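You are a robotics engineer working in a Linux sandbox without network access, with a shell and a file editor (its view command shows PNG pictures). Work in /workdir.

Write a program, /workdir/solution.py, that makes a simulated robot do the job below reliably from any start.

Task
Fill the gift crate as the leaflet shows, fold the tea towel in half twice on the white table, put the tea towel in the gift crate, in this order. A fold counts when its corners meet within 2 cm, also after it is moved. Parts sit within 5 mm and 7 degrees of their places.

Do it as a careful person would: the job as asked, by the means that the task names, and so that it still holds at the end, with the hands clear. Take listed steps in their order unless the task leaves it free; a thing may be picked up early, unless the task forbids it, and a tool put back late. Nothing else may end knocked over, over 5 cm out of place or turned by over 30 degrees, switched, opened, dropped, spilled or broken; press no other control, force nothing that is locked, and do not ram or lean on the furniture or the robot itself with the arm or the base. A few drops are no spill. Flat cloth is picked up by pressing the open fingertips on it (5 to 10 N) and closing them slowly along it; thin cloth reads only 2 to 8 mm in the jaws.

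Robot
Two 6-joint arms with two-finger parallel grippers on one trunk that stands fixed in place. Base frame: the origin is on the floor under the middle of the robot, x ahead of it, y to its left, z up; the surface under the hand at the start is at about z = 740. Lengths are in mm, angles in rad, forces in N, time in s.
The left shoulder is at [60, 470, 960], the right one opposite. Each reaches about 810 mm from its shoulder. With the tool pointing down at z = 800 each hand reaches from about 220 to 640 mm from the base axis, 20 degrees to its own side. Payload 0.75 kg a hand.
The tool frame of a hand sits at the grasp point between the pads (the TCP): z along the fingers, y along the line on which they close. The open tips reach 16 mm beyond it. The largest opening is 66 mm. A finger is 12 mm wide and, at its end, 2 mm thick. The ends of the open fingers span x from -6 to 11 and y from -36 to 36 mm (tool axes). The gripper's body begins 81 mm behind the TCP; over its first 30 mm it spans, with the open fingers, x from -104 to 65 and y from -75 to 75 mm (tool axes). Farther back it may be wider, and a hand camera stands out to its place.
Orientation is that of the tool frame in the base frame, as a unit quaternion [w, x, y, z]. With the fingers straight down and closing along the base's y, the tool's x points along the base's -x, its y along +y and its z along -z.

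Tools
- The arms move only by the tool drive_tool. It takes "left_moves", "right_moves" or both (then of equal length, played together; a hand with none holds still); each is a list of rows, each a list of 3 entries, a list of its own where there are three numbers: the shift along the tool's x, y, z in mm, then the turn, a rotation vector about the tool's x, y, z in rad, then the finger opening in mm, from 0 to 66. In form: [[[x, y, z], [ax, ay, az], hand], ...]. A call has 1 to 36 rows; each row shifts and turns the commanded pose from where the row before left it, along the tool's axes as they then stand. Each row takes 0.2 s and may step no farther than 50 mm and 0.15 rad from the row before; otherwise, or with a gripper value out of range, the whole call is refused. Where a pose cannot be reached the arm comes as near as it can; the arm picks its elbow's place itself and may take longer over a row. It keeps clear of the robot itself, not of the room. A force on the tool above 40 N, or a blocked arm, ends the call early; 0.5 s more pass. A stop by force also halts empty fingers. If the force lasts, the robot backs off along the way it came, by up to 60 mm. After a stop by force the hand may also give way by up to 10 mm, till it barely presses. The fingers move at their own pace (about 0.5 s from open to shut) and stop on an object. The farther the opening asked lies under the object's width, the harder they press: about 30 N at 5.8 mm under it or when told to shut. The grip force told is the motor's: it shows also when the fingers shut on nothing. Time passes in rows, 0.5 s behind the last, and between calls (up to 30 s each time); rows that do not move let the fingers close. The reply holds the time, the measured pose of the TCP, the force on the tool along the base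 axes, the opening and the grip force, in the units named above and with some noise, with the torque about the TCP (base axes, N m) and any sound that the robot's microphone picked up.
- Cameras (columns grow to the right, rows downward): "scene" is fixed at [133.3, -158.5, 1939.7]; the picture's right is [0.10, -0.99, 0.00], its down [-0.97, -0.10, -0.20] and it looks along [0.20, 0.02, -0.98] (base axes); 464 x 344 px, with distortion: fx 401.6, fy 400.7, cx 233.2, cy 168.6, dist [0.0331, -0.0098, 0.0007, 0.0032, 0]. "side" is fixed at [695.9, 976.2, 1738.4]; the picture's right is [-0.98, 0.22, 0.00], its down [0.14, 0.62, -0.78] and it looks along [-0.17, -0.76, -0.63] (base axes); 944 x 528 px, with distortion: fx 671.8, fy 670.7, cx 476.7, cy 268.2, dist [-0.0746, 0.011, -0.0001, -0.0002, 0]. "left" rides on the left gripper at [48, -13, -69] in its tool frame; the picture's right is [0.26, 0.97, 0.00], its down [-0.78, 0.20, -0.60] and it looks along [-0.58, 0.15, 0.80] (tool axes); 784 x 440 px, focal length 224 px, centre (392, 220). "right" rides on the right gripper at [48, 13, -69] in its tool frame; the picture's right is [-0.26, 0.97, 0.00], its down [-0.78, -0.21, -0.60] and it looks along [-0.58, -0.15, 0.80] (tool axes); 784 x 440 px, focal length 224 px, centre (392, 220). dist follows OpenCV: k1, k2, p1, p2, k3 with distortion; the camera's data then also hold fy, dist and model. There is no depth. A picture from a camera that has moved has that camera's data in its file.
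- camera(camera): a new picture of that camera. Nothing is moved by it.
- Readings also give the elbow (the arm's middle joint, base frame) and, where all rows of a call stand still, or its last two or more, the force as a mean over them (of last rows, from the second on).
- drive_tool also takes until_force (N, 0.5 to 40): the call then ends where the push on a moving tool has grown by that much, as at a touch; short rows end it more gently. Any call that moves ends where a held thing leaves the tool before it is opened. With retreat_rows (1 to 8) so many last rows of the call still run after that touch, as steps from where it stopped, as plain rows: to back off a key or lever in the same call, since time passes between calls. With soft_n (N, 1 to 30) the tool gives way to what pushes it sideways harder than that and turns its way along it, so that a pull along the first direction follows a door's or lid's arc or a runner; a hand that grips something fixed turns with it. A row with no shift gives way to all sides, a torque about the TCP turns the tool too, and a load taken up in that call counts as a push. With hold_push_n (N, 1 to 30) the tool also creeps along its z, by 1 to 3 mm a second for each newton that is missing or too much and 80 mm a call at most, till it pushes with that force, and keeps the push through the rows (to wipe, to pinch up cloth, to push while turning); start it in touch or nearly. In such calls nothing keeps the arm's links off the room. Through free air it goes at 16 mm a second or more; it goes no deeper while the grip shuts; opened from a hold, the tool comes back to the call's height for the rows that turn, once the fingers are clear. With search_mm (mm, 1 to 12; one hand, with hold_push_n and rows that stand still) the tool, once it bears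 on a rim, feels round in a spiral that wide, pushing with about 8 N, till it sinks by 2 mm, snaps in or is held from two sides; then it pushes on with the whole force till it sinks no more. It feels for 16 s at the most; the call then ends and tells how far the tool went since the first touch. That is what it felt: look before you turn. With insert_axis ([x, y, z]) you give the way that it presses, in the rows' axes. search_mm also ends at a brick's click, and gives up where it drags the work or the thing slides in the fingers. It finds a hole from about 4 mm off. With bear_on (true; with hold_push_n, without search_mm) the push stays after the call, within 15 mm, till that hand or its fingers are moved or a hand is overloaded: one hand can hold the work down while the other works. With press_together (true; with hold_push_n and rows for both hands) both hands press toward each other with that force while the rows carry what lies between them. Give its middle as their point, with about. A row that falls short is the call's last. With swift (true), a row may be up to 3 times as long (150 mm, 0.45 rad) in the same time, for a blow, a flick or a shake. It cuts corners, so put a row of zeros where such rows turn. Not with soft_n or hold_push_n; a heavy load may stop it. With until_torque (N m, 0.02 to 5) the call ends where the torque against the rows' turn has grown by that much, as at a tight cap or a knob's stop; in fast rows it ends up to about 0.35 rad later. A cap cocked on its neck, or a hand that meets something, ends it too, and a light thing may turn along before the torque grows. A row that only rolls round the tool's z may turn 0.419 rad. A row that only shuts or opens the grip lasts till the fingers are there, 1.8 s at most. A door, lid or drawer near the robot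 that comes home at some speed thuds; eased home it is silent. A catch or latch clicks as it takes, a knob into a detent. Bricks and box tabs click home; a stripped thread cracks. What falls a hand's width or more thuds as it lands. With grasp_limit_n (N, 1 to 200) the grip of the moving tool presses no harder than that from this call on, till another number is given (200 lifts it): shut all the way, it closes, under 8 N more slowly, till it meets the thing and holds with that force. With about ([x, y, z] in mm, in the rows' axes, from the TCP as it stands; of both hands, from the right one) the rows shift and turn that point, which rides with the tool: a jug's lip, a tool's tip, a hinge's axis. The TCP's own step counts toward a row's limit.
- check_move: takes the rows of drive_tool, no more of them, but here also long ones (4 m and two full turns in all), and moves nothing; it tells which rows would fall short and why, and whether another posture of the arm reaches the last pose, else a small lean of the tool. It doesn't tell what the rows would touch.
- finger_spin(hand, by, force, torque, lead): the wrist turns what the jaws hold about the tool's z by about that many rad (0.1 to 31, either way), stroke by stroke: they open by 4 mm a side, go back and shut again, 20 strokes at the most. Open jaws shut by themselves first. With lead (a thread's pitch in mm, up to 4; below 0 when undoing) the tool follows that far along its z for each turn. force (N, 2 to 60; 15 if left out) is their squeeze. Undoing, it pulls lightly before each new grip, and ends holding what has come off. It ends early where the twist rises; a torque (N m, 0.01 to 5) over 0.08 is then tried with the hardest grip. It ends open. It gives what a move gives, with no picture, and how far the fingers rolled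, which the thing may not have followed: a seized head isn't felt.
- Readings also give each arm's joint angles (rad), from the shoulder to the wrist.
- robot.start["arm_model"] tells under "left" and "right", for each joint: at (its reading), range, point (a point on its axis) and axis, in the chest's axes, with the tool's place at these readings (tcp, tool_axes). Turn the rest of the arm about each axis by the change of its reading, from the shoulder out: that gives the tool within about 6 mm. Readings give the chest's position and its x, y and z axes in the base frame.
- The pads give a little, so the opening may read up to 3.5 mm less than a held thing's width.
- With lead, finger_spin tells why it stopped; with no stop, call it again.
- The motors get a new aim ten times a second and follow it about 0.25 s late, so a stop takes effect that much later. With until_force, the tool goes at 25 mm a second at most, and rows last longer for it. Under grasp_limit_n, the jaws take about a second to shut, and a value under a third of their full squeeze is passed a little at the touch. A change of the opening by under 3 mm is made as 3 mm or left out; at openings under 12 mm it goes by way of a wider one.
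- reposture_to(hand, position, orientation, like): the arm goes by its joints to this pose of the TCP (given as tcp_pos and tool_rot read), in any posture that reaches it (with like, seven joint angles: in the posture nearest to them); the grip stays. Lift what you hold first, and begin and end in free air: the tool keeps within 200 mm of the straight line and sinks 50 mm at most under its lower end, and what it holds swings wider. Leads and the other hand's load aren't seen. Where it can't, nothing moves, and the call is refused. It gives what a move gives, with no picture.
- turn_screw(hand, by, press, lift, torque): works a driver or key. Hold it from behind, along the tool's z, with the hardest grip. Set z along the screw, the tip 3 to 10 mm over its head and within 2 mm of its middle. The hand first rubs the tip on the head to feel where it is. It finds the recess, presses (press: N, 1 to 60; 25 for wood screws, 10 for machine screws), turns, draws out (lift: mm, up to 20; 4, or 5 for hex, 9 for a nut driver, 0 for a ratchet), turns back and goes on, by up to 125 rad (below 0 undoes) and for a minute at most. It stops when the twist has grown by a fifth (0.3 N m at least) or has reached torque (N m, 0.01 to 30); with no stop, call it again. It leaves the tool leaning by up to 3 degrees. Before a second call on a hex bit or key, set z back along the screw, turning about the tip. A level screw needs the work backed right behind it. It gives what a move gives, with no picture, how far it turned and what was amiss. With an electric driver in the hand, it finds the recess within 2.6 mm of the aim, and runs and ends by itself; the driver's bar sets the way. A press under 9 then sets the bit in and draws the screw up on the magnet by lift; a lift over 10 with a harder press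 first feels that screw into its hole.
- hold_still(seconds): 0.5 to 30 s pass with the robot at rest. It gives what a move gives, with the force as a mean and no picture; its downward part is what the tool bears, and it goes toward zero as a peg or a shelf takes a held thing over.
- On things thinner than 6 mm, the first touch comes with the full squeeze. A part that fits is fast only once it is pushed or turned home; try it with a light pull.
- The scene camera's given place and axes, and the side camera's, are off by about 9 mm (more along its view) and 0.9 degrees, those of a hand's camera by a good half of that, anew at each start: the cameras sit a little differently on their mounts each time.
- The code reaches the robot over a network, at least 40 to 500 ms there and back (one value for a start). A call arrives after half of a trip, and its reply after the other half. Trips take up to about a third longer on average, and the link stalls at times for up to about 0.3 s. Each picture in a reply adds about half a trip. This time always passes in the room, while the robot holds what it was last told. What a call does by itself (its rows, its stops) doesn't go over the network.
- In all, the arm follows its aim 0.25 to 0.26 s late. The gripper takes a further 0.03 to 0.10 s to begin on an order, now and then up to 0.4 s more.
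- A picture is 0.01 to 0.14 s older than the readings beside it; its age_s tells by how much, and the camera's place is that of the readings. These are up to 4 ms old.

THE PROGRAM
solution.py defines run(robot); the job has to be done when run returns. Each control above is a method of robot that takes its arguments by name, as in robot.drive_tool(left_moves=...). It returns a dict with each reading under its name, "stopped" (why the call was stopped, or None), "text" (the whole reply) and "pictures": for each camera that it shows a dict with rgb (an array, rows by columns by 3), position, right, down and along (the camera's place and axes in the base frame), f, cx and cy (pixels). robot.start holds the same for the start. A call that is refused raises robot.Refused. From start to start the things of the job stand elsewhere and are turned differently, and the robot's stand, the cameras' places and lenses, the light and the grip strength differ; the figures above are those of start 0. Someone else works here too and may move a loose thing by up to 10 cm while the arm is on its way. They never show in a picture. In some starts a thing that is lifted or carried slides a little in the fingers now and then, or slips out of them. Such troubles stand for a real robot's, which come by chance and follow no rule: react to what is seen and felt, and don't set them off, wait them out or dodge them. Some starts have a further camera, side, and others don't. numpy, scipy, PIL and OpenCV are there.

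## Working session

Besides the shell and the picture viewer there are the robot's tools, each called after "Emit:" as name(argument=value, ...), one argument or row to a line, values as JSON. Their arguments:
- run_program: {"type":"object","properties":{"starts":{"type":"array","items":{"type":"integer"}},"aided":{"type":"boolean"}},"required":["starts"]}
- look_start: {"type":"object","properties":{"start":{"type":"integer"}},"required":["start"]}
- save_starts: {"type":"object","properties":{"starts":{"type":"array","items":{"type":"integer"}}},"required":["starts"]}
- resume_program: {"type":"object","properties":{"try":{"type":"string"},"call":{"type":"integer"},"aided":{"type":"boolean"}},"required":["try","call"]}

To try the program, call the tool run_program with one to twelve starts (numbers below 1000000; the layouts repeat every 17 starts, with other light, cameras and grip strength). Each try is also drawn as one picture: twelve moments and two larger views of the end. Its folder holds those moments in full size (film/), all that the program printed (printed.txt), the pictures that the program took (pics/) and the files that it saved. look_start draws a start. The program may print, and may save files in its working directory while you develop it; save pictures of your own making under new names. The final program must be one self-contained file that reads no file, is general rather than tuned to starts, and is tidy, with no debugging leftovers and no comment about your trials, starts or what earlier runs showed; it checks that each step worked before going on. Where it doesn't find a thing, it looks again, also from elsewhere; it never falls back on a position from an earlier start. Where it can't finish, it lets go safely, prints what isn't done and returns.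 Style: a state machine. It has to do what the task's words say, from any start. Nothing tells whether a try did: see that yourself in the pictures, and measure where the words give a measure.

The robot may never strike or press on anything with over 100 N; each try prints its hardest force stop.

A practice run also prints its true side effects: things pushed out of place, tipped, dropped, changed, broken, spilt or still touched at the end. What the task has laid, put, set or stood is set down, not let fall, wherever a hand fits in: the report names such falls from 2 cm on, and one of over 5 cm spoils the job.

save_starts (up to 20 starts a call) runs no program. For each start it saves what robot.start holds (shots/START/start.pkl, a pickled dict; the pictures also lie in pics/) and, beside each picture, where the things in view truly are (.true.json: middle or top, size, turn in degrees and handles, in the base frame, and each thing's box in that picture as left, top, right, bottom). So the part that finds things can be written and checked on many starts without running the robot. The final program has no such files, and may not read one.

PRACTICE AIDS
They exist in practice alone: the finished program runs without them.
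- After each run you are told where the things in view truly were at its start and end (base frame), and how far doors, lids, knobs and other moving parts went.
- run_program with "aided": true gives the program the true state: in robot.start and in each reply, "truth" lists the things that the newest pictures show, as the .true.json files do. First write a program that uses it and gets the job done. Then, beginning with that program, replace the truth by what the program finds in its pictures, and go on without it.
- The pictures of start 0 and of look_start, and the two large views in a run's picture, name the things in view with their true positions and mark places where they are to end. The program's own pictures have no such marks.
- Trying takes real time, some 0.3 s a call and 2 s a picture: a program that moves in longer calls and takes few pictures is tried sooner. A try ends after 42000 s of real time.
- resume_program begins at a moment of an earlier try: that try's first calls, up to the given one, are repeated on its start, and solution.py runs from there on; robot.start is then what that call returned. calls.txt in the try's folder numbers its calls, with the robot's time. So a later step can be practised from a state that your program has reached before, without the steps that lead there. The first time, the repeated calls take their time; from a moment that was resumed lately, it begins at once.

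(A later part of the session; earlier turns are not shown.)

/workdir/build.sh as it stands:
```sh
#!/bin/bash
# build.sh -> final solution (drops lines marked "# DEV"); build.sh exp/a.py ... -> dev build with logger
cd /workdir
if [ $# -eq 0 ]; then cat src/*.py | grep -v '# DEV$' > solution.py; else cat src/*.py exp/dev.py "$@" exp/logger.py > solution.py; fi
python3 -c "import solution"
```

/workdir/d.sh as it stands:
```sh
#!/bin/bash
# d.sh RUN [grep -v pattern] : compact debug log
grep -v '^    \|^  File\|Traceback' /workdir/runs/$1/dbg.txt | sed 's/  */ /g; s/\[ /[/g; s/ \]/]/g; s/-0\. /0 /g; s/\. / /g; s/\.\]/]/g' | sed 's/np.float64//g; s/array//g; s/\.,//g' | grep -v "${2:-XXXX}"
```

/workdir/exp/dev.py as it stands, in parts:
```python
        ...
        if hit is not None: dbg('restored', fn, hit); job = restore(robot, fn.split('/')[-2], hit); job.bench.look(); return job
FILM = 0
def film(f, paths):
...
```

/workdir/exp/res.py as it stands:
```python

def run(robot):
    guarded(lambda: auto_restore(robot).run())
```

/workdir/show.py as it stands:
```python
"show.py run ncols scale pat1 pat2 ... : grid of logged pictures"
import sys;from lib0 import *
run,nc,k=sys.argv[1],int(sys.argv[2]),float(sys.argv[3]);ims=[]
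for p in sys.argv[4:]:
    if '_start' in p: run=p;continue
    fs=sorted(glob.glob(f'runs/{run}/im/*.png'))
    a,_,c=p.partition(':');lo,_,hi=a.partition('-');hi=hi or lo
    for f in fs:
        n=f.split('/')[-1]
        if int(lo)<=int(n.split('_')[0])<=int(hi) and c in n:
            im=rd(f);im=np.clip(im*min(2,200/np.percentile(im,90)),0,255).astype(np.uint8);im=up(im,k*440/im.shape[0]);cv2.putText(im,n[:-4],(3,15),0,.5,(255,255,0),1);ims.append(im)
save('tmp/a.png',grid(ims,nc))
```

```bash
cd /workdir; cat src/j_job.py src/g_bench.py
```

```text
# --------------------------------------------------------------------------
# The state machine
# --------------------------------------------------------------------------

class Job:
    def __init__(self, robot):
        self.bench = Bench(robot)
        self.packer, self.folder = Packer(self.bench), Folder(self.bench)
        self.state = State.SURVEY
        self.mishaps = collections.Counter()
        self.block_place = None  # where the slotted block belongs while it stands aside
        self.stowed = False

    def steps(self):
        """For each state, its step and the state that follows a mishap in it."""
        packer, folder = self.packer, self.folder
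        return {
            State.SURVEY: (packer.survey, State.SURVEY),
            State.NEXT_PART: (packer.next_part, State.RESCUE_PART),
            State.FIND_PART: (packer.find_part, State.RESCUE_PART),
            State.PICK: (packer.pick, State.RESCUE_PART),
            State.CARRY: (packer.carry, State.RESCUE_PART),
            State.HAND_OVER: (packer.hand_over, State.RESCUE_PART),
            State.SET_ASIDE: (packer.set_aside, State.RESCUE_PART),
            State.PLACE: (packer.place, State.RESCUE_PART),
            State.CHECK_PART: (packer.check_part, State.RESCUE_PART),
            State.RESCUE_PART: (packer.rescue_part, State.RESCUE_PART),
            State.MAKE_ROOM: (folder.make_room, State.GIVE_UP),
            State.MOVE_BLOCK: (self.move_block, State.RESCUE_BLOCK),
            State.LIFT_TOWEL: (folder.lift_towel, State.RESCUE_TOWEL),
            State.TAKE_DIAGONAL: (folder.take_diagonal, State.RESCUE_TOWEL),
            State.TAKE_EDGE: (folder.take_edge, State.RESCUE_TOWEL),
            State.SPREAD: (folder.spread, State.RESCUE_TOWEL),
            State.TAKE_END: (folder.take_end, State.RESCUE_TOWEL),
            State.FIRST_FOLD: (folder.first_fold, State.RESCUE_TOWEL),
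            State.TURN_TOWEL: (folder.turn_towel, State.RESCUE_TOWEL),
            State.SECOND_FOLD: (folder.second_fold, State.RESCUE_TOWEL),
            State.STOW: (folder.stow, State.RESCUE_TOWEL),
            State.RESCUE_TOWEL: (folder.rescue_towel, State.RESCUE_TOWEL),
            State.INSPECT: (self.inspect, State.RESCUE_TOWEL),
            State.RETURN_BLOCK: (self.return_block, State.RESCUE_BLOCK),
            State.RESCUE_BLOCK: (self.rescue_block, State.RESCUE_BLOCK),
        }

    def shift_block(self, places):
        """Carry the block to the first of these places that the left hand can reach."""
        bench, block = self.bench, self.bench.block
        ways = self.packer.ways(bench.left, block, block.pose)
        for place in places:
            for _, grip, T in ways:
                aside = access(bench.left, block, place, grip, grip.wide, bench.obstacles(block))[1]
                if aside is not None:
                    dbg('block to', aside[:3, 3])  # DEV
                    self.packer.take(block, bench.left, grip, T)
                    self.packer.put_down(block, aside)
                    return

    def move_block(self):
        block = self.bench.block
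        self.block_place = block.pose if self.block_place is None else self.block_place
        reserved = Solid(box((-40, -180, 0), (280, 190, 10)) + self.folder.site)
        self.shift_block(self.packer.free_places(block, pose(R=block.pose[:3, :3]), block.pose[:3, 3], reserved))
        return State.LIFT_TOWEL

    def return_block(self):
        if self.block_place is not None:
            self.shift_block([self.block_place])
        self.bench.park()
        return State.DONE

    def rescue_block(self):
        bench, block = self.bench, self.bench.block
        if block.arm is not None and block.grip.fits(block.arm.width):
            self.packer.put_down(block, standing(block.arm.pose @ block.in_hand))
        self.packer.get_clear(block)
        block.pose = standing(bench.search(find_block, bench.left, block.last)[1].pose)
        return State.RETURN_BLOCK if self.stowed else State.MOVE_BLOCK

    def inspect(self):
        """See that the towel lies within the crate."""
        bench = self.bench
        bench.park()
        points = apply(inv(bench.crate), bench.towel_points(bench.look(), z=TABLE + 20))
        dbg('inspect', len(points), points.min(0), points.max(0), [seat_err(p) for p in bench.parts])  # DEV
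        self.stowed = True
        return State.RETURN_BLOCK

    def give_up(self, reason):
        """Set down what the hands hold, and tell what is left to do."""
        bench, packer = self.bench, self.packer
        for part in filter(None, map(bench.load, bench.arms)):
            with contextlib.suppress(Trouble):
                packer.put_away(part)
        with contextlib.suppress(Trouble):
            if self.folder.yaws:
                self.folder.rescue_towel()
            bench.park()
        undone = [f"the {part.name} is not in its place" for part in bench.parts if not part.packed]
        undone += ["the slotted block is not back in its place" if self.stowed else "the towel is not folded and in the crate"]
        print(f"Stopped, because {reason}. Not done: {'; '.join(undone)}.")

    def run(self):
        while self.state is not State.DONE:
            step, fallback = self.steps()[self.state]
            checkpoint(self)  # DEV
            try:
                self.state = step()
            except (Trouble, self.bench.robot.Refused) as trouble:
                dbg('TROUBLE', self.state.name, trouble); [self.bench.look(a) for a in (*self.bench.arms, None)]  # DEV
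                self.mishaps[fallback, self.packer.part] += 1
                self.mishaps[fallback, self.packer.part] += 2 * (fallback is State.RESCUE_TOWEL)  # DEV
                if fallback is State.GIVE_UP or self.mishaps[fallback, self.packer.part] > 5:
                    self.give_up(f"in step {self.state.name} {trouble}")
                    return
                self.state = fallback
        print("The crate is filled, and the folded towel lies in it.")


def run(robot):
    Job(robot).run()


# --------------------------------------------------------------------------
# The bench: what stands where, and moving and looking among it
# --------------------------------------------------------------------------

WORK_AREA, CELL = ((190, -680), (810, 520)), 3.0
FLOOR = floor_plan(*WORK_AREA, CELL, TABLE)


def near(T, reach):
    return T[:2, 3] - reach, T[:2, 3] + reach


def at_floor(grid, points):
    """The values under points of a grid that is laid out like FLOOR."""
    return sample(grid, (np.asarray(points) - FLOOR[0, 0])[:, 1::-1] / CELL)


def standing(T, z=TABLE):
    return level(at_height(T[:3, 3], z), heading(T[:3, 0]))


def table_edges(view):
    """Where the white table ends toward the robot, and on the left."""
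    light = np.nan_to_num(view.read(view.shades.min(-1), FLOOR), nan=-3)
    x, y = FLOOR[:, 0, 0], FLOOR[0, :, 1]
    along_x = np.percentile(light[:, abs(y) < 330], 70, axis=1)
    along_y = np.percentile(light[abs(x - 460) < 150], 70, axis=0)
    rise, fall = (ndimage.gaussian_filter1d(np.exp(profile), 2, order=1) for profile in (along_x, along_y))
    return x[(rise * (x < 340)).argmax()], y[(fall * (y > 250)).argmin()]


class Bench(Rig):
    def __init__(self, robot):
        super().__init__(robot)
        self.parts = leaflet_parts()
        self.block = Part("block", BLOCK, (0, 0), 0, TWOFOLD,
                          [Grip((0, 0, 13), 0, lean, 44, abs(lean - 20) / 30) for lean in (0, 15, 30)])
        self.marks = {}  # model: landmark, for the things that stand still
        self.fixtures = {}  # model: pose, for the holder and the leaflet
        self.heap = None  # the room that the crumpled towel takes up
        self.edges = None  # the table's near x and its left y

    @property
    def crate(self):
        return self.marks[CRATE].pose

    def other(self, arm):
        return self.left if arm is self.right else self.right

    def nearest(self, point):
        return self.left if point[1] > 0 else self.right

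    def ground(self, point):
        """The height of what a thing at this point rests on."""
        return TABLE + Crate.FLOOR * (abs(apply(inv(self.crate), point)[:2]).max() < Crate.INNER)

    def forget(self, part):
        """The part, with its stand, no longer serves as a landmark."""
        self.marks = {model: mark for model, mark in self.marks.items() if part.model not in model.members}

    def load(self, arm):
        return next((part for part in self.parts + [self.block] if part.arm is arm), None)

    def things(self, without=None):
        """The rigid things on the table, each with its pose."""
        found = list(self.fixtures.items())
        found += [(part.model, part.pose) for part in self.parts + [self.block]
                  if part.pose is not None and part is not without and not part.packed]
        if CRATE in self.marks:
            found += [(CRATE, self.crate)] + [(part.model, self.crate @ part.home) for part in self.parts if part.packed]
        return found

    def obstacles(self, without=None):
        return [(ROOM, pose())] + self.things(without)

    def surroundings(self, arm):
        """All that an arm has to pass: the obstacles, the towel, and the other hand with its load."""
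        other = self.other(arm)
        found, load = self.obstacles() + [(hand(round(other.width)), other.pose)], self.load(other)
        found += [] if self.heap is None else [(self.heap, pose())]
        return found + ([] if load is None else [(load.model, other.pose @ load.in_hand)])

    def free_space(self, things):
        """For each point of FLOOR, how far it is from these things and from the table's edges."""
        free = ((FLOOR[..., 0] > self.edges[0]) & (FLOOR[..., 1] < self.edges[1])).astype(np.uint8)
        for solid, T in things:
            cells = (apply(T, solid.points) - FLOOR[0, 0])[:, 1::-1] / CELL
            cv2.fillConvexPoly(free, cv2.convexHull(cells.round().astype(np.int32)), 0)
        return ndimage.distance_transform_edt(free) * CELL

    def way(self, arm, T, opening=None):
        return route(arm, T, arm.opening if opening is None else opening, self.load(arm), self.surroundings(arm))

    def go(self, arm, T, opening=None):
        self.move(self.way(arm, T, opening))

    def aside(self, arm):
        """The way to a place where the arm covers nothing."""
        return self.way(arm, pose((280, 690 * arm.outward, 990), downward(0.3 * arm.outward)))

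    def park(self):
        self.move(*map(self.aside, self.arms))

    def make_way(self, arm, T, reach):
        if norm(arm.pose[:3, 3] - T[:3, 3]) < reach:
            self.move(self.aside(arm))

    def squeeze(self, arm, opening):
        self.move(Path(arm).open(opening).wait(1))

    def withdraw(self, arm, d, step=12.0):
        """Go straight by d, as far as that is in reach."""
        ends = [shifted(arm.goal, share * d) for share in (1, 0.6, 0.3)]
        self.move(Path(arm).line(next((T for T in ends if arm.strain(T) < math.inf), ends[-1]), step))

    def peek(self, arm, point, distance, yaw=0.0, lean=0.25):
        self.go(arm, gaze(arm, point, distance, yaw, lean), OPEN)
        return self.look(arm)

    def mark(self, model, view, fit):
        self.marks[model] = self.survey.landmark(fit.pose)
        self.sighted(view, self.marks[model], fit)

    def recognise(self, view, model, shift=4.0, turn=0.015):
        """Look for a standing thing where it was, and learn from it. Tells whether it shows there."""
        pivot = None if view.arm is None else pose(view.arm.pose[:3, 3])
        fit = model.fit(view, self.marks[model].pose, shift, turn, pivot)
        seen = fit.merit > 0.5 and fit.used.mean() > (0.15 if model is CRATE else 0.5)
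        dbg('  rec', view.arm and view.arm.side, model.colour, len(model.parts), fit.count, fit.merit, g6(fit.x)) if fit.count else 0  # DEV
        if seen:
            self.sighted(view, self.marks[model], fit)
        return seen

    def observe(self, view, first=None):
        """Learn from all the standing things in a view, beginning with one that may be far off."""
        if view.arm is not None and view.arm.width > 50:
            self.seat_camera(view)
        if first is None or self.recognise(view, first, 7.0, 0.035):
            for model in [model for model in self.marks if model is not first]:
                self.recognise(view, model)

    def search(self, find, arm=None, last=None):
        """Look for a thing where it was last, then from above, then from all around. Gives view and fit."""
        def views():
            if arm is not None:
                yield self.peek(arm, at_height(last[:3, 3], TABLE), 330), near(last, 150)
            self.park()
            yield self.look(), WORK_AREA
            for x, y in itertools.product((620, 380), (330, 110, -110, -330, -550)):
                seeker, other = self.arms if y > 0 else self.arms[::-1]
                if not self.load(seeker):
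                    self.move(self.aside(other))
                    yield self.peek(seeker, vec(x, y, TABLE), 380), near(pose((x, y, 0)), 230)
        for view, area in views():
            fit = find(view, *area)
            dbg('  search', view.arm and view.arm.side, fit and fit.merit, fit and fit.pose[:3, 3])  # DEV
            if fit is not None:
                return view, fit
        raise Trouble("it is nowhere to be seen")

    def acquire(self, arm, model, find, distance):
        """First sight of a landmark by a hand whose camera may still be off by some degrees."""
        place = self.marks[model].pose
        for yaw, lean in ((0, 0.1), (0.5, 0.3), (-0.5, 0.3)):
            view = self.peek(arm, place[:3, 3], distance, yaw, lean)
            rough = find(view, *near(place, 90))
            guesses = [place]
            if rough is not None:
                turn = wrap(heading(rough.pose[:3, 0]) - heading(place[:3, 0]), math.pi / 2)
                guesses.append(level(rough.pose[:3, 3], heading(place[:3, 0]) + turn))
            fit = max((model.fit(view, guess, shift, 0.05, pose(pivot[:3, 3])) for guess in guesses
                       for shift, pivot in ((18, arm.pose), (10, guess))), key=lambda fit: fit.merit)
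            dbg('  acquire', arm.side, rough and rough.merit, fit.count, fit.merit, g6(fit.x))  # DEV
            if fit.merit > 0.45 and fit.used.mean() > 0.4:
                return view, fit
        raise Trouble("the hand's camera does not show it")

    def locate_crate(self):
        """Find the crate and which way it faces, and calibrate the right arm on it."""
        def weigh(view, fit):
            pivot = None if view.arm is None else pose(view.arm.pose[:3, 3])
            first = fit.pose @ QUARTERS[-round(heading((inv(mark.first) @ fit.pose)[:3, 0]) / (math.pi / 2))]
            fits = [CRATE.fit(view, first @ turn, 2, 0.008, pivot) for turn in QUARTERS]
            best = max(fits, key=lambda fit: fit.merit)
            dbg('  crate', fit.count, [round(f.merit, 2) for f in fits], g6(fit.x))  # DEV
            if best.merit > 0.5:
                self.sighted(view, mark, best)
            merits[:] += [fit.merit for fit in fits]
            mark.turn = QUARTERS[merits.argmax()]
        self.marks.pop(CRATE, None)
        view, fit = self.search(find_crate)
        mark, merits = self.survey.landmark(fit.pose), np.zeros(4)
        self.marks[CRATE] = mark
        weigh(view, fit)
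        weigh(*self.acquire(self.right, CRATE, find_crate, 330))
        for distance, yaw, lean in ((280, 0.7, 0.5), (250, 1.6, 0.1), (250, -0.6, -0.1), (220, -1.5, 0.5)):
            view = self.peek(self.right, self.crate[:3, 3], distance, yaw, lean)
            self.seat_camera(view)
            weigh(view, CRATE.fit(view, self.crate, 7, 0.035, pose(self.right.pose[:3, 3])))

    def follow_crate(self):
        """See from above whether the crate has been moved."""
        self.park()
        view, before = self.masked(self.look()), self.crate
        fit = find_crate(view, *near(before, 130))
        if fit is not None:
            turned = min((fit.pose @ turn for turn in QUARTERS), key=lambda T: norm(gap(before, T)[3:]))
            dbg('  follow', g6(gap(before, turned)))  # DEV
            if norm(gap(before, turned) * (1, 1, 0, 0, 0, 150)) > 8:
                self.mark(CRATE, view, CRATE.fit(view, standing(turned), (4, 4, 1), 0.012))

    def masked(self, view, without=None):
        """The view with all the parts hidden that are packed or held."""
        view, placed = copy.copy(view), []
        for part in self.parts:
            if part is not without and (part.packed or part.arm is not None):
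                T = self.crate @ part.home if part.packed else part.arm.pose @ part.in_hand
                placed += [apply(T, piece) for piece in part.model.parts]
        view.hidden = view.hidden | view.cover(placed, 3)
        return view

    def towel_pixels(self, view):
        """The largest patches of red checks in a view, as a mask."""
        jars = view.cover([apply(T, model.points) for model, T in self.things() if model in JARS.values()], 3)
        red = (view.shades @ vec(1, -1.8, 0.8) > 0.11) & (view.shades[..., 0] > -1.9) & (view.hidden | jars == 0)
        labels, count = ndimage.label(red, np.ones((3, 3)))
        sizes = np.r_[0, np.bincount(labels.ravel())[1:]]
        return (ndimage.binary_fill_holes((sizes > max(150, sizes.max() / 6))[labels]) > view.hidden).astype(np.uint8)

    def towel_points(self, view, area=WORK_AREA, cell=CELL, z=TABLE + 2):
        """The points of a level grid that the towel covers."""
        plan = floor_plan(*area, cell, z)
        return plan[sample(255 * self.towel_pixels(view), view.project(plan)) > 127]

    def look_at_crate(self, arm):
        """A view of the crate, in which it lies exactly where it is thought to stand. Follows it if it has slid."""
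        view = self.look(arm)
        bare = self.masked(view)
        fit = CRATE.fit(bare, self.crate, (4, 4, 2), 0.012, pose(arm.pose[:3, 3]))
        dbg('  crate', arm.side, fit.count, fit.merit, g6(fit.x))  # DEV
        if fit.count >= 15 and fit.score > 0.38:
            if arm is self.right and (norm(fit.x[:2]) > 2.5 or abs(fit.x[5]) > 0.012):
                self.mark(CRATE, bare, fit)
            else:
                self.sighted(bare, self.marks[CRATE], fit)
            view.T = bare.T if arm is self.right else self.crate @ inv(fit.pose) @ bare.T
        elif fit.count >= 15 and arm is self.right:
            raise Trouble("the crate is not where it was")
        return view

    def check_load(self, part, *views):
        """Make sure that the hand still holds the part, and measure how."""
        arm = part.arm
        if not part.grip.fits(arm.width):
            raise Trouble("it is not in the fingers")
        belief = Belief(arm.pose @ part.in_hand, (2, 0.6, 2), (0.015, 0.05, 0.015), arm.pose @ pose(TIP - 6 * UP))
        for view in views or [self.look(arm)]:
            fit = part.model.refit(self.masked(view, part), belief, self.crate if views else None)
            dbg('  load', view.arm.side, part.name, arm.width, fit.count, fit.merit, g6(fit.x), 'err', err(part, fit.pose), rel_err(self, part, fit.pose))  # DEV
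            if fit.merit > 0.35:
                belief = fit
        part.in_hand = inv(arm.pose) @ belief.pose
```

```bash
cd /workdir; sed -i 's/^FILM = 0/FILM = 1/' exp/dev.py; ./build.sh exp/res.py; timeout 200 python3 tmp/fake.py -t 0 2>&1 | tail -5
```

```text
   site [260. 100. 740.] 0.0 0.0
   block to [622. 268. 740.]
   block to [405. 265. 740.]
The crate is filled, and the folded towel lies in it.
0 DONE sim 271 cpu 14
```

Emit:
resume_program(
  try="022_start102",
  call=339,
  aided=true,
)

```text
start 102: the program ran to its end; ended at 780 s after 107 calls; force stops 0; side effects: none; picture: runs/023_start102/film.png
truly, at the start (base frame, mm): gift crate middle [435.0, -477.0, 760.0], turned 89.0 degrees; crate divider middle [405.0, 265.0, 767.0], turned -156.0 degrees; rhubarb sauce jar middle [480.0, -222.0, 768.0], turned 139.0 degrees; chia jam jar middle [489.0, -75.0, 768.0], turned 174.0 degrees; maple syrup jar middle [676.0, -356.0, 768.0], turned -68.0 degrees; chutney jar middle [568.0, -186.0, 768.0], turned 53.0 degrees; jam spoon middle [516.0, 164.0, 804.0], turned -68.0 degrees; syrup dipper middle [537.0, 112.0, 800.0], turned -68.0 degrees; tea towel middle [377.0, 31.0, 761.0], its own corners [[489.0, 39.0, 741.0], [388.0, 41.0, 741.0], [265.0, -34.0, 741.0], [336.0, 56.0, 791.0]], 18% lying open; white table top [530.0, -100.0, 740.0], turned 90.0 degrees; gift crate top [465.0, -477.0, 746.0], turned -91.0 degrees; slotted block middle [405.0, 265.0, 749.0], turned -66.0 degrees
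truly, at the end (base frame, mm): gift crate middle [434.0, -483.0, 760.0], turned 90.0 degrees; crate divider middle [366.0, -484.0, 767.0], turned 90.0 degrees; rhubarb sauce jar middle [334.0, -550.0, 774.0], turned 112.0 degrees; chia jam jar middle [333.0, -496.0, 774.0], turned -5.0 degrees; maple syrup jar middle [335.0, -441.0, 774.0], turned 143.0 degrees; chutney jar middle [335.0, -385.0, 774.0], turned -21.0 degrees; jam spoon middle [347.0, -590.0, 798.0], turned 90.0 degrees; syrup dipper middle [318.0, -590.0, 795.0], turned -138.0 degrees; tea towel middle [462.0, -509.0, 764.0], its own corners [[398.0, -415.0, 758.0], [516.0, -537.0, 747.0], [397.0, -398.0, 749.0], [403.0, -391.0, 750.0]], 19% lying open; white table top [530.0, -100.0, 740.0], turned 90.0 degrees; gift crate top [464.0, -483.0, 746.0], turned -90.0 degrees
truly, parts that move: door lever turns from 0 (shut) to 40 (open) degrees: -0 at the start, -0 to -0 on the way, -0 at the end; light switch rocker turns from -7 (shut) to 7 (open) degrees: 7 at the start, 7 to 7 on the way, 7 at the end
began 03:08:07
The crate is filled, and the folded towel lies in it.
ended 03:22:57 real 890 cpu 12 sim 780.4
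```

```bash
cd /workdir; ./d.sh 023_start102 ' off \|route' | cut -c1-260; ls runs/023_start102/im | tr '\n' ' '
```

```text
[0 624s] restored /workdir/runs/022_start102/cp.pkl 339
[1 624s] == FIRST_FOLD
[2 628s] drew [2.0, 1.4] [357 157 800] [356 -64 804] | [252 -100 741] [272 192 746] [345 176 782] [343 -79 783]
[2 628s] aim ('left', ([295 166 742]), -93, 7) ('right', ([281 -81 742]), 87, 7)
[4 630s] corner left True [273 190] -50 1 true [-1 2 6]
[5 630s] corner right True [256 -102] 43 2 true [-4 2 1]
[5 630s] aim ('left', ([278 166 742]), -93, 7) ('right', ([264 -81 742]), 87, 7)
[8 636s] pressed (39.2, ([-3 -4 2]), 11) (33.4, ([-4 2 1]), 6) [264 -99 741] [270 189 744] [260 182 746] [244 -90 743]
[12 639s] FOLDED [262 -102 741] [270 190 744] [261 182 742] [244 -96 741] [18, 12, 292, 278, 284, 287]
[14 643s] sides [201.1953582763672, 302.2372131347656]
[14 643s] == TURN_TOWEL
[16 646s] corner right True [249 -96] 28 7 true [-5 0 1]
[18 648s] corner right True [455 -111] 133 5 true [-193 9 1]
[18 648s] aim ('left', ([288 -63 745]), -4, 28) ('right', ([429 -85 744]), 74, 7)
[25 659s] film (44.2, ([285.9, -84.9, 743.5]), 2) (35.6, ([449 , -92.6, 742.5]), 6) [261 -101 741] [269 189 744] [261 180 742] [243 -96 741]
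[28 662s] film (28.4, ([287 , -76.9, 743.7]), 8) (20.0, ([443.8, -89.9, 743]), 9) [266 -93 741] [269 188 744] [259 177 741] [246 -88 755]
[31 664s] film (15.0, ([286.6, -73.6, 743.7]), 6) (3.6, ([436.5, -88.9, 743.1]), 4) [267 -86 741] [270 187 744] [260 177 741] [251 -81 769]
[32 666s] pressed (3.0, ([-1 0 0]), 2) (3.2, ([5 -3 -0]), 2) [266 -67 741] [270 187 744] [260 176 741] [250 -72 761]
[35 668s] lifted [2.8, 2.4] [266 -64 769] [270 187 744] [260 176 741] [250 -71 788]
[36 672s] drew [2.8, 2.4] [281 20 1069] [425 -7 1070] | [261 19 1067] [315 24 804] [274 34 813] [246 23 1089]
[37 674s] drew [2.8, 2.4] [294 52 1069] [410 -37 1072] | [276 59 1067] [321 30 804] [294 72 815] [265 67 1091]
[38 675s] drew [2.8, 2.4] [319 74 1069] [385 -60 1071] | [304 87 1066] [331 48 802] [319 92 814] [294 97 1089]
[39 677s] drew [3.0, 2.4] [351 82 1068] [352 -69 1069] | [344 99 1065] [353 62 800] [354 103 814] [335 111 1087]
[42 677s] == SECOND_FOLD
[43 679s] drew [3.0, 2.4] [257 95 1059] [257 -55 1061] | [250 113 1056] [241 77 791] [246 119 805] [243 126 1077]
[44 682s] drew [3.0, 2.4] [180 95 1053] [180 -55 1055] | [173 114 1050] [187 79 784] [180 118 798] [168 128 1071]
[45 684s] drew [2.8, 2.4] [180 94 969] [179 -53 972] | [174 113 965] [203 75 702] [187 112 713] [168 126 986]
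[46 689s] drew [2.8, 2.4] [476 93 854] [475 -52 855] | [469 110 851] [275 61 741] [290 107 745] [463 124 873]
[47 689s] laid 216.0 107.6 -24.07
[47 689s] corner None True [291 99] -45 20 true [-1 8 5]
[47 689s] corner None False [325 -102] 78 1 true [-50 163 1]
[48 694s] drew [2.8, 2.4] [257 96 1059] [255 -54 1061] | [250 114 1056] [238 79 790] [242 119 804] [247 128 1077]
[49 696s] drew [2.8, 2.4] [180 95 1054] [179 -54 1057] | [173 114 1051] [185 80 784] [175 118 799] [170 128 1072]
[50 698s] drew [2.8, 2.4] [182 94 970] [180 -51 972] | [175 113 966] [199 81 701] [182 117 714] [172 126 988]
[51 703s] drew [2.8, 2.4] [476 95 853] [474 -51 857] | [469 112 851] [275 57 741] [287 102 745] [466 126 872]
[52 703s] laid 216.0 107.6 -26.0
[52 703s] corner None True [291 99] -46 21 true [-4 3 5]
[52 703s] corner None False [331 -94] 78 3 true [-56 151 1]
[53 706s] drew [2.8, 2.4] [404 75 801] [403 -65 802] | [397 92 799] [277 58 741] [290 103 744] [394 106 820]
[53 706s] aim ('left', ([351 75 745]), -90, 34) ('right', ([366 -58 744]), 12, 7)
[55 708s] corner left False [289 99] -33 3 true [1 4 4]
[56 708s] corner right False [334 -122] 65 3 true [-57 180 1]
[56 708s] aim ('left', ([333 71 745]), -90, 34) ('right', ([348 -62 744]), 12, 7)
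[61 714s] film (19.0, ([327.6, 72.5, 745.8]), 0) (19.6, ([350.3, -69.7, 744.7]), 1) [317 94 746] [276 61 742] [289 104 744] [314 107 769]
[64 717s] film (39.2, ([318.5, 73 , 745.7]), 0) (39.0, ([351.3, -78.2, 744.9]), 0) [310 91 747] [276 62 742] [291 106 745] [301 103 746]
[67 719s] film (54.2, ([311.4, 72.6, 745.3]), 1) (44.0, ([352.1, -81.1, 744.9]), 0) [310 91 748] [277 62 741] [292 106 745] [302 103 746]
[68 720s] pressed (54.2, ([4 1 1]), 0) (44.0, ([-1 2 1]), -1) [310 91 748] [276 62 742] [291 106 745] [301 103 745]
[72 724s] FOLDED [310 92 747] [276 62 741] [291 106 744] [299 102 745] [15, 46, 45, 9, 23, 46]
[74 728s] sides [165.6012725830078, 222.95501708984375]
[74 728s] == STOW
[76 732s] corner right True [293 109] -53 15 true [-2 -3 4]
[76 732s] aim ('right', ([342 91 746]), 90, 28)
[81 738s] film (52.6, ([312.8, 92.8, 744.5]), 15) [309 92 747] [275 61 741] [289 105 744] [297 102 745]
[82 741s] STOP stopped in row 4 (right hand): the held thing left the tool; the commanded pose is now the measured one
[84 742s] film (34.4, ([318 , 94.8, 744.7]), 10) [308 92 746] [274 62 741] [297 106 744] [298 101 745]
[86 744s] film (24.4, ([329.5, 93.3, 745.1]), 1) [316 85 755] [277 65 741] [315 105 745] [315 100 746]
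[87 746s] pressed (3.6, ([-4 0 -0]), 4) [329 78 756] [285 68 741] [331 96 753] [331 100 751]
[89 747s] lifted [3.6] [333 78 788] [298 71 753] [335 96 786] [335 101 783]
[90 751s] drew [3.6] [409 31 1039] | [399 16 1046] [349 74 926] [402 34 1048] [402 39 1046]
[95 763s] drew [3.4] [563 -578 1029] | [544 -585 1041] [551 -518 886] [556 -571 1035] [558 -569 1032]
[96 766s] drew [3.4] [517 -512 902] | [499 -518 914] [520 -533 754] [511 -504 909] [513 -502 905]
[99 771s] drew [3.4] [431 -406 767] | [421 -414 782] [516 -537 747] [424 -397 773] [423 -394 769]
[104 776s] STOWED [67 42 18] [-55 -75 7] [85 43 9] [91 37 10] [25, 182, 170, 9, 19, 184]
[104 776s] == INSPECT
[106 779s] inspect 2306 [-126.18 -103.36 20] [90.44 52.1 20] [([-1 0 0 0 0]), ([0.8, 1 , -0.5, 22 , 0]), ([0.2, 2 , -0.5, 85 , 0]), ([0.8, 0 , -0.5, 53 , 0]), ([1.8, 0 , -0.5, 69 , 0]), ([1 , 0.5, 0.1, 0 , 0]), ([1 , 0.5, 0.5, -48 , 0])]
[106 779s] == RETURN_BLOCK
000_scene.png 001_scene.png 004_left.png 005_right.png 011_left.png 012_right.png 014_scene.png 016_right.png 018_right.png 024_left.png 025_right.png 027_left.png 028_right.png 030_left.png 031_right.png 034_left.png 035_right.png 040_left.png 041_right.png 042_side.png 047_scene.png 052_scene.png 055_left.png 056_right.png 060_left.png 061_right.png 063_left.png 064_right.png 066_left.png 067_right.png 071_left.png 072_right.png 074_scene.png 076_right.png 081_right.png 084_right.png 086_right.png 089_right.png 091_right.png 093_left.png 094_side.png 097_right.png 098_scene.png 100_right.png 102_right.png 104_right.png 106_scene.png 
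```

```bash
cd /workdir; python3 show.py 023_start102 3 0.8 11-41
```

```text
(no output)
```

View /workdir/tmp/a.png

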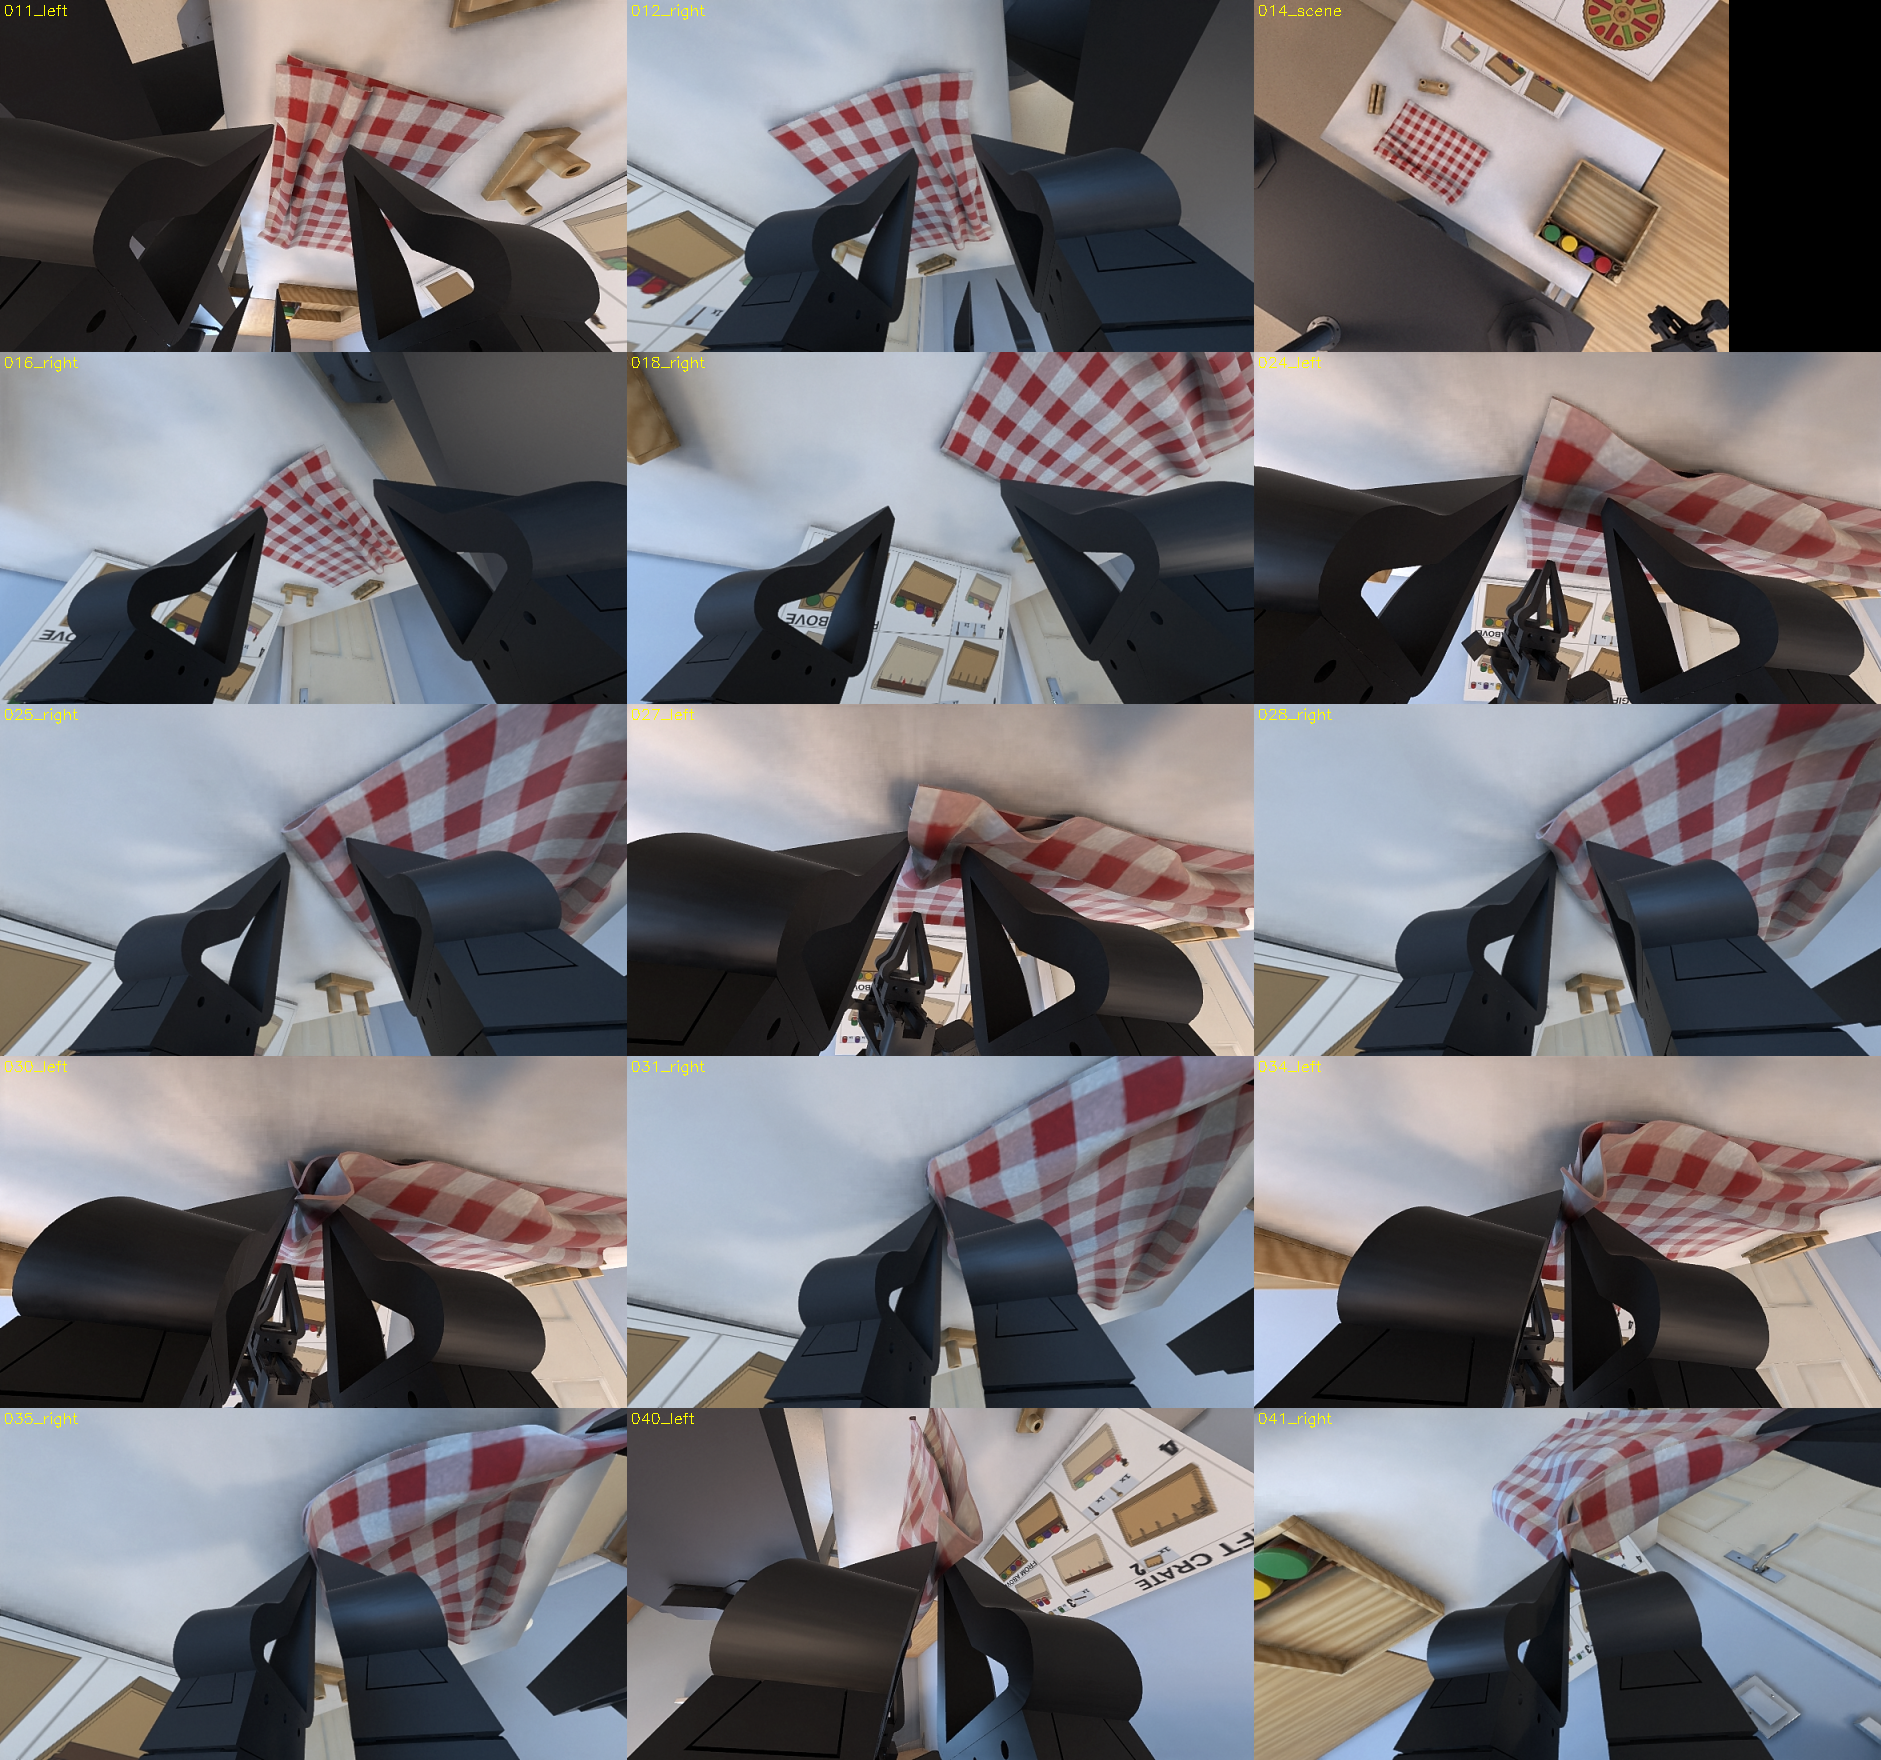

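```bash
cd /workdir; python3 show.py 023_start102 3 0.8 42-56 71-76 86-106
```

```text
(no output)
```

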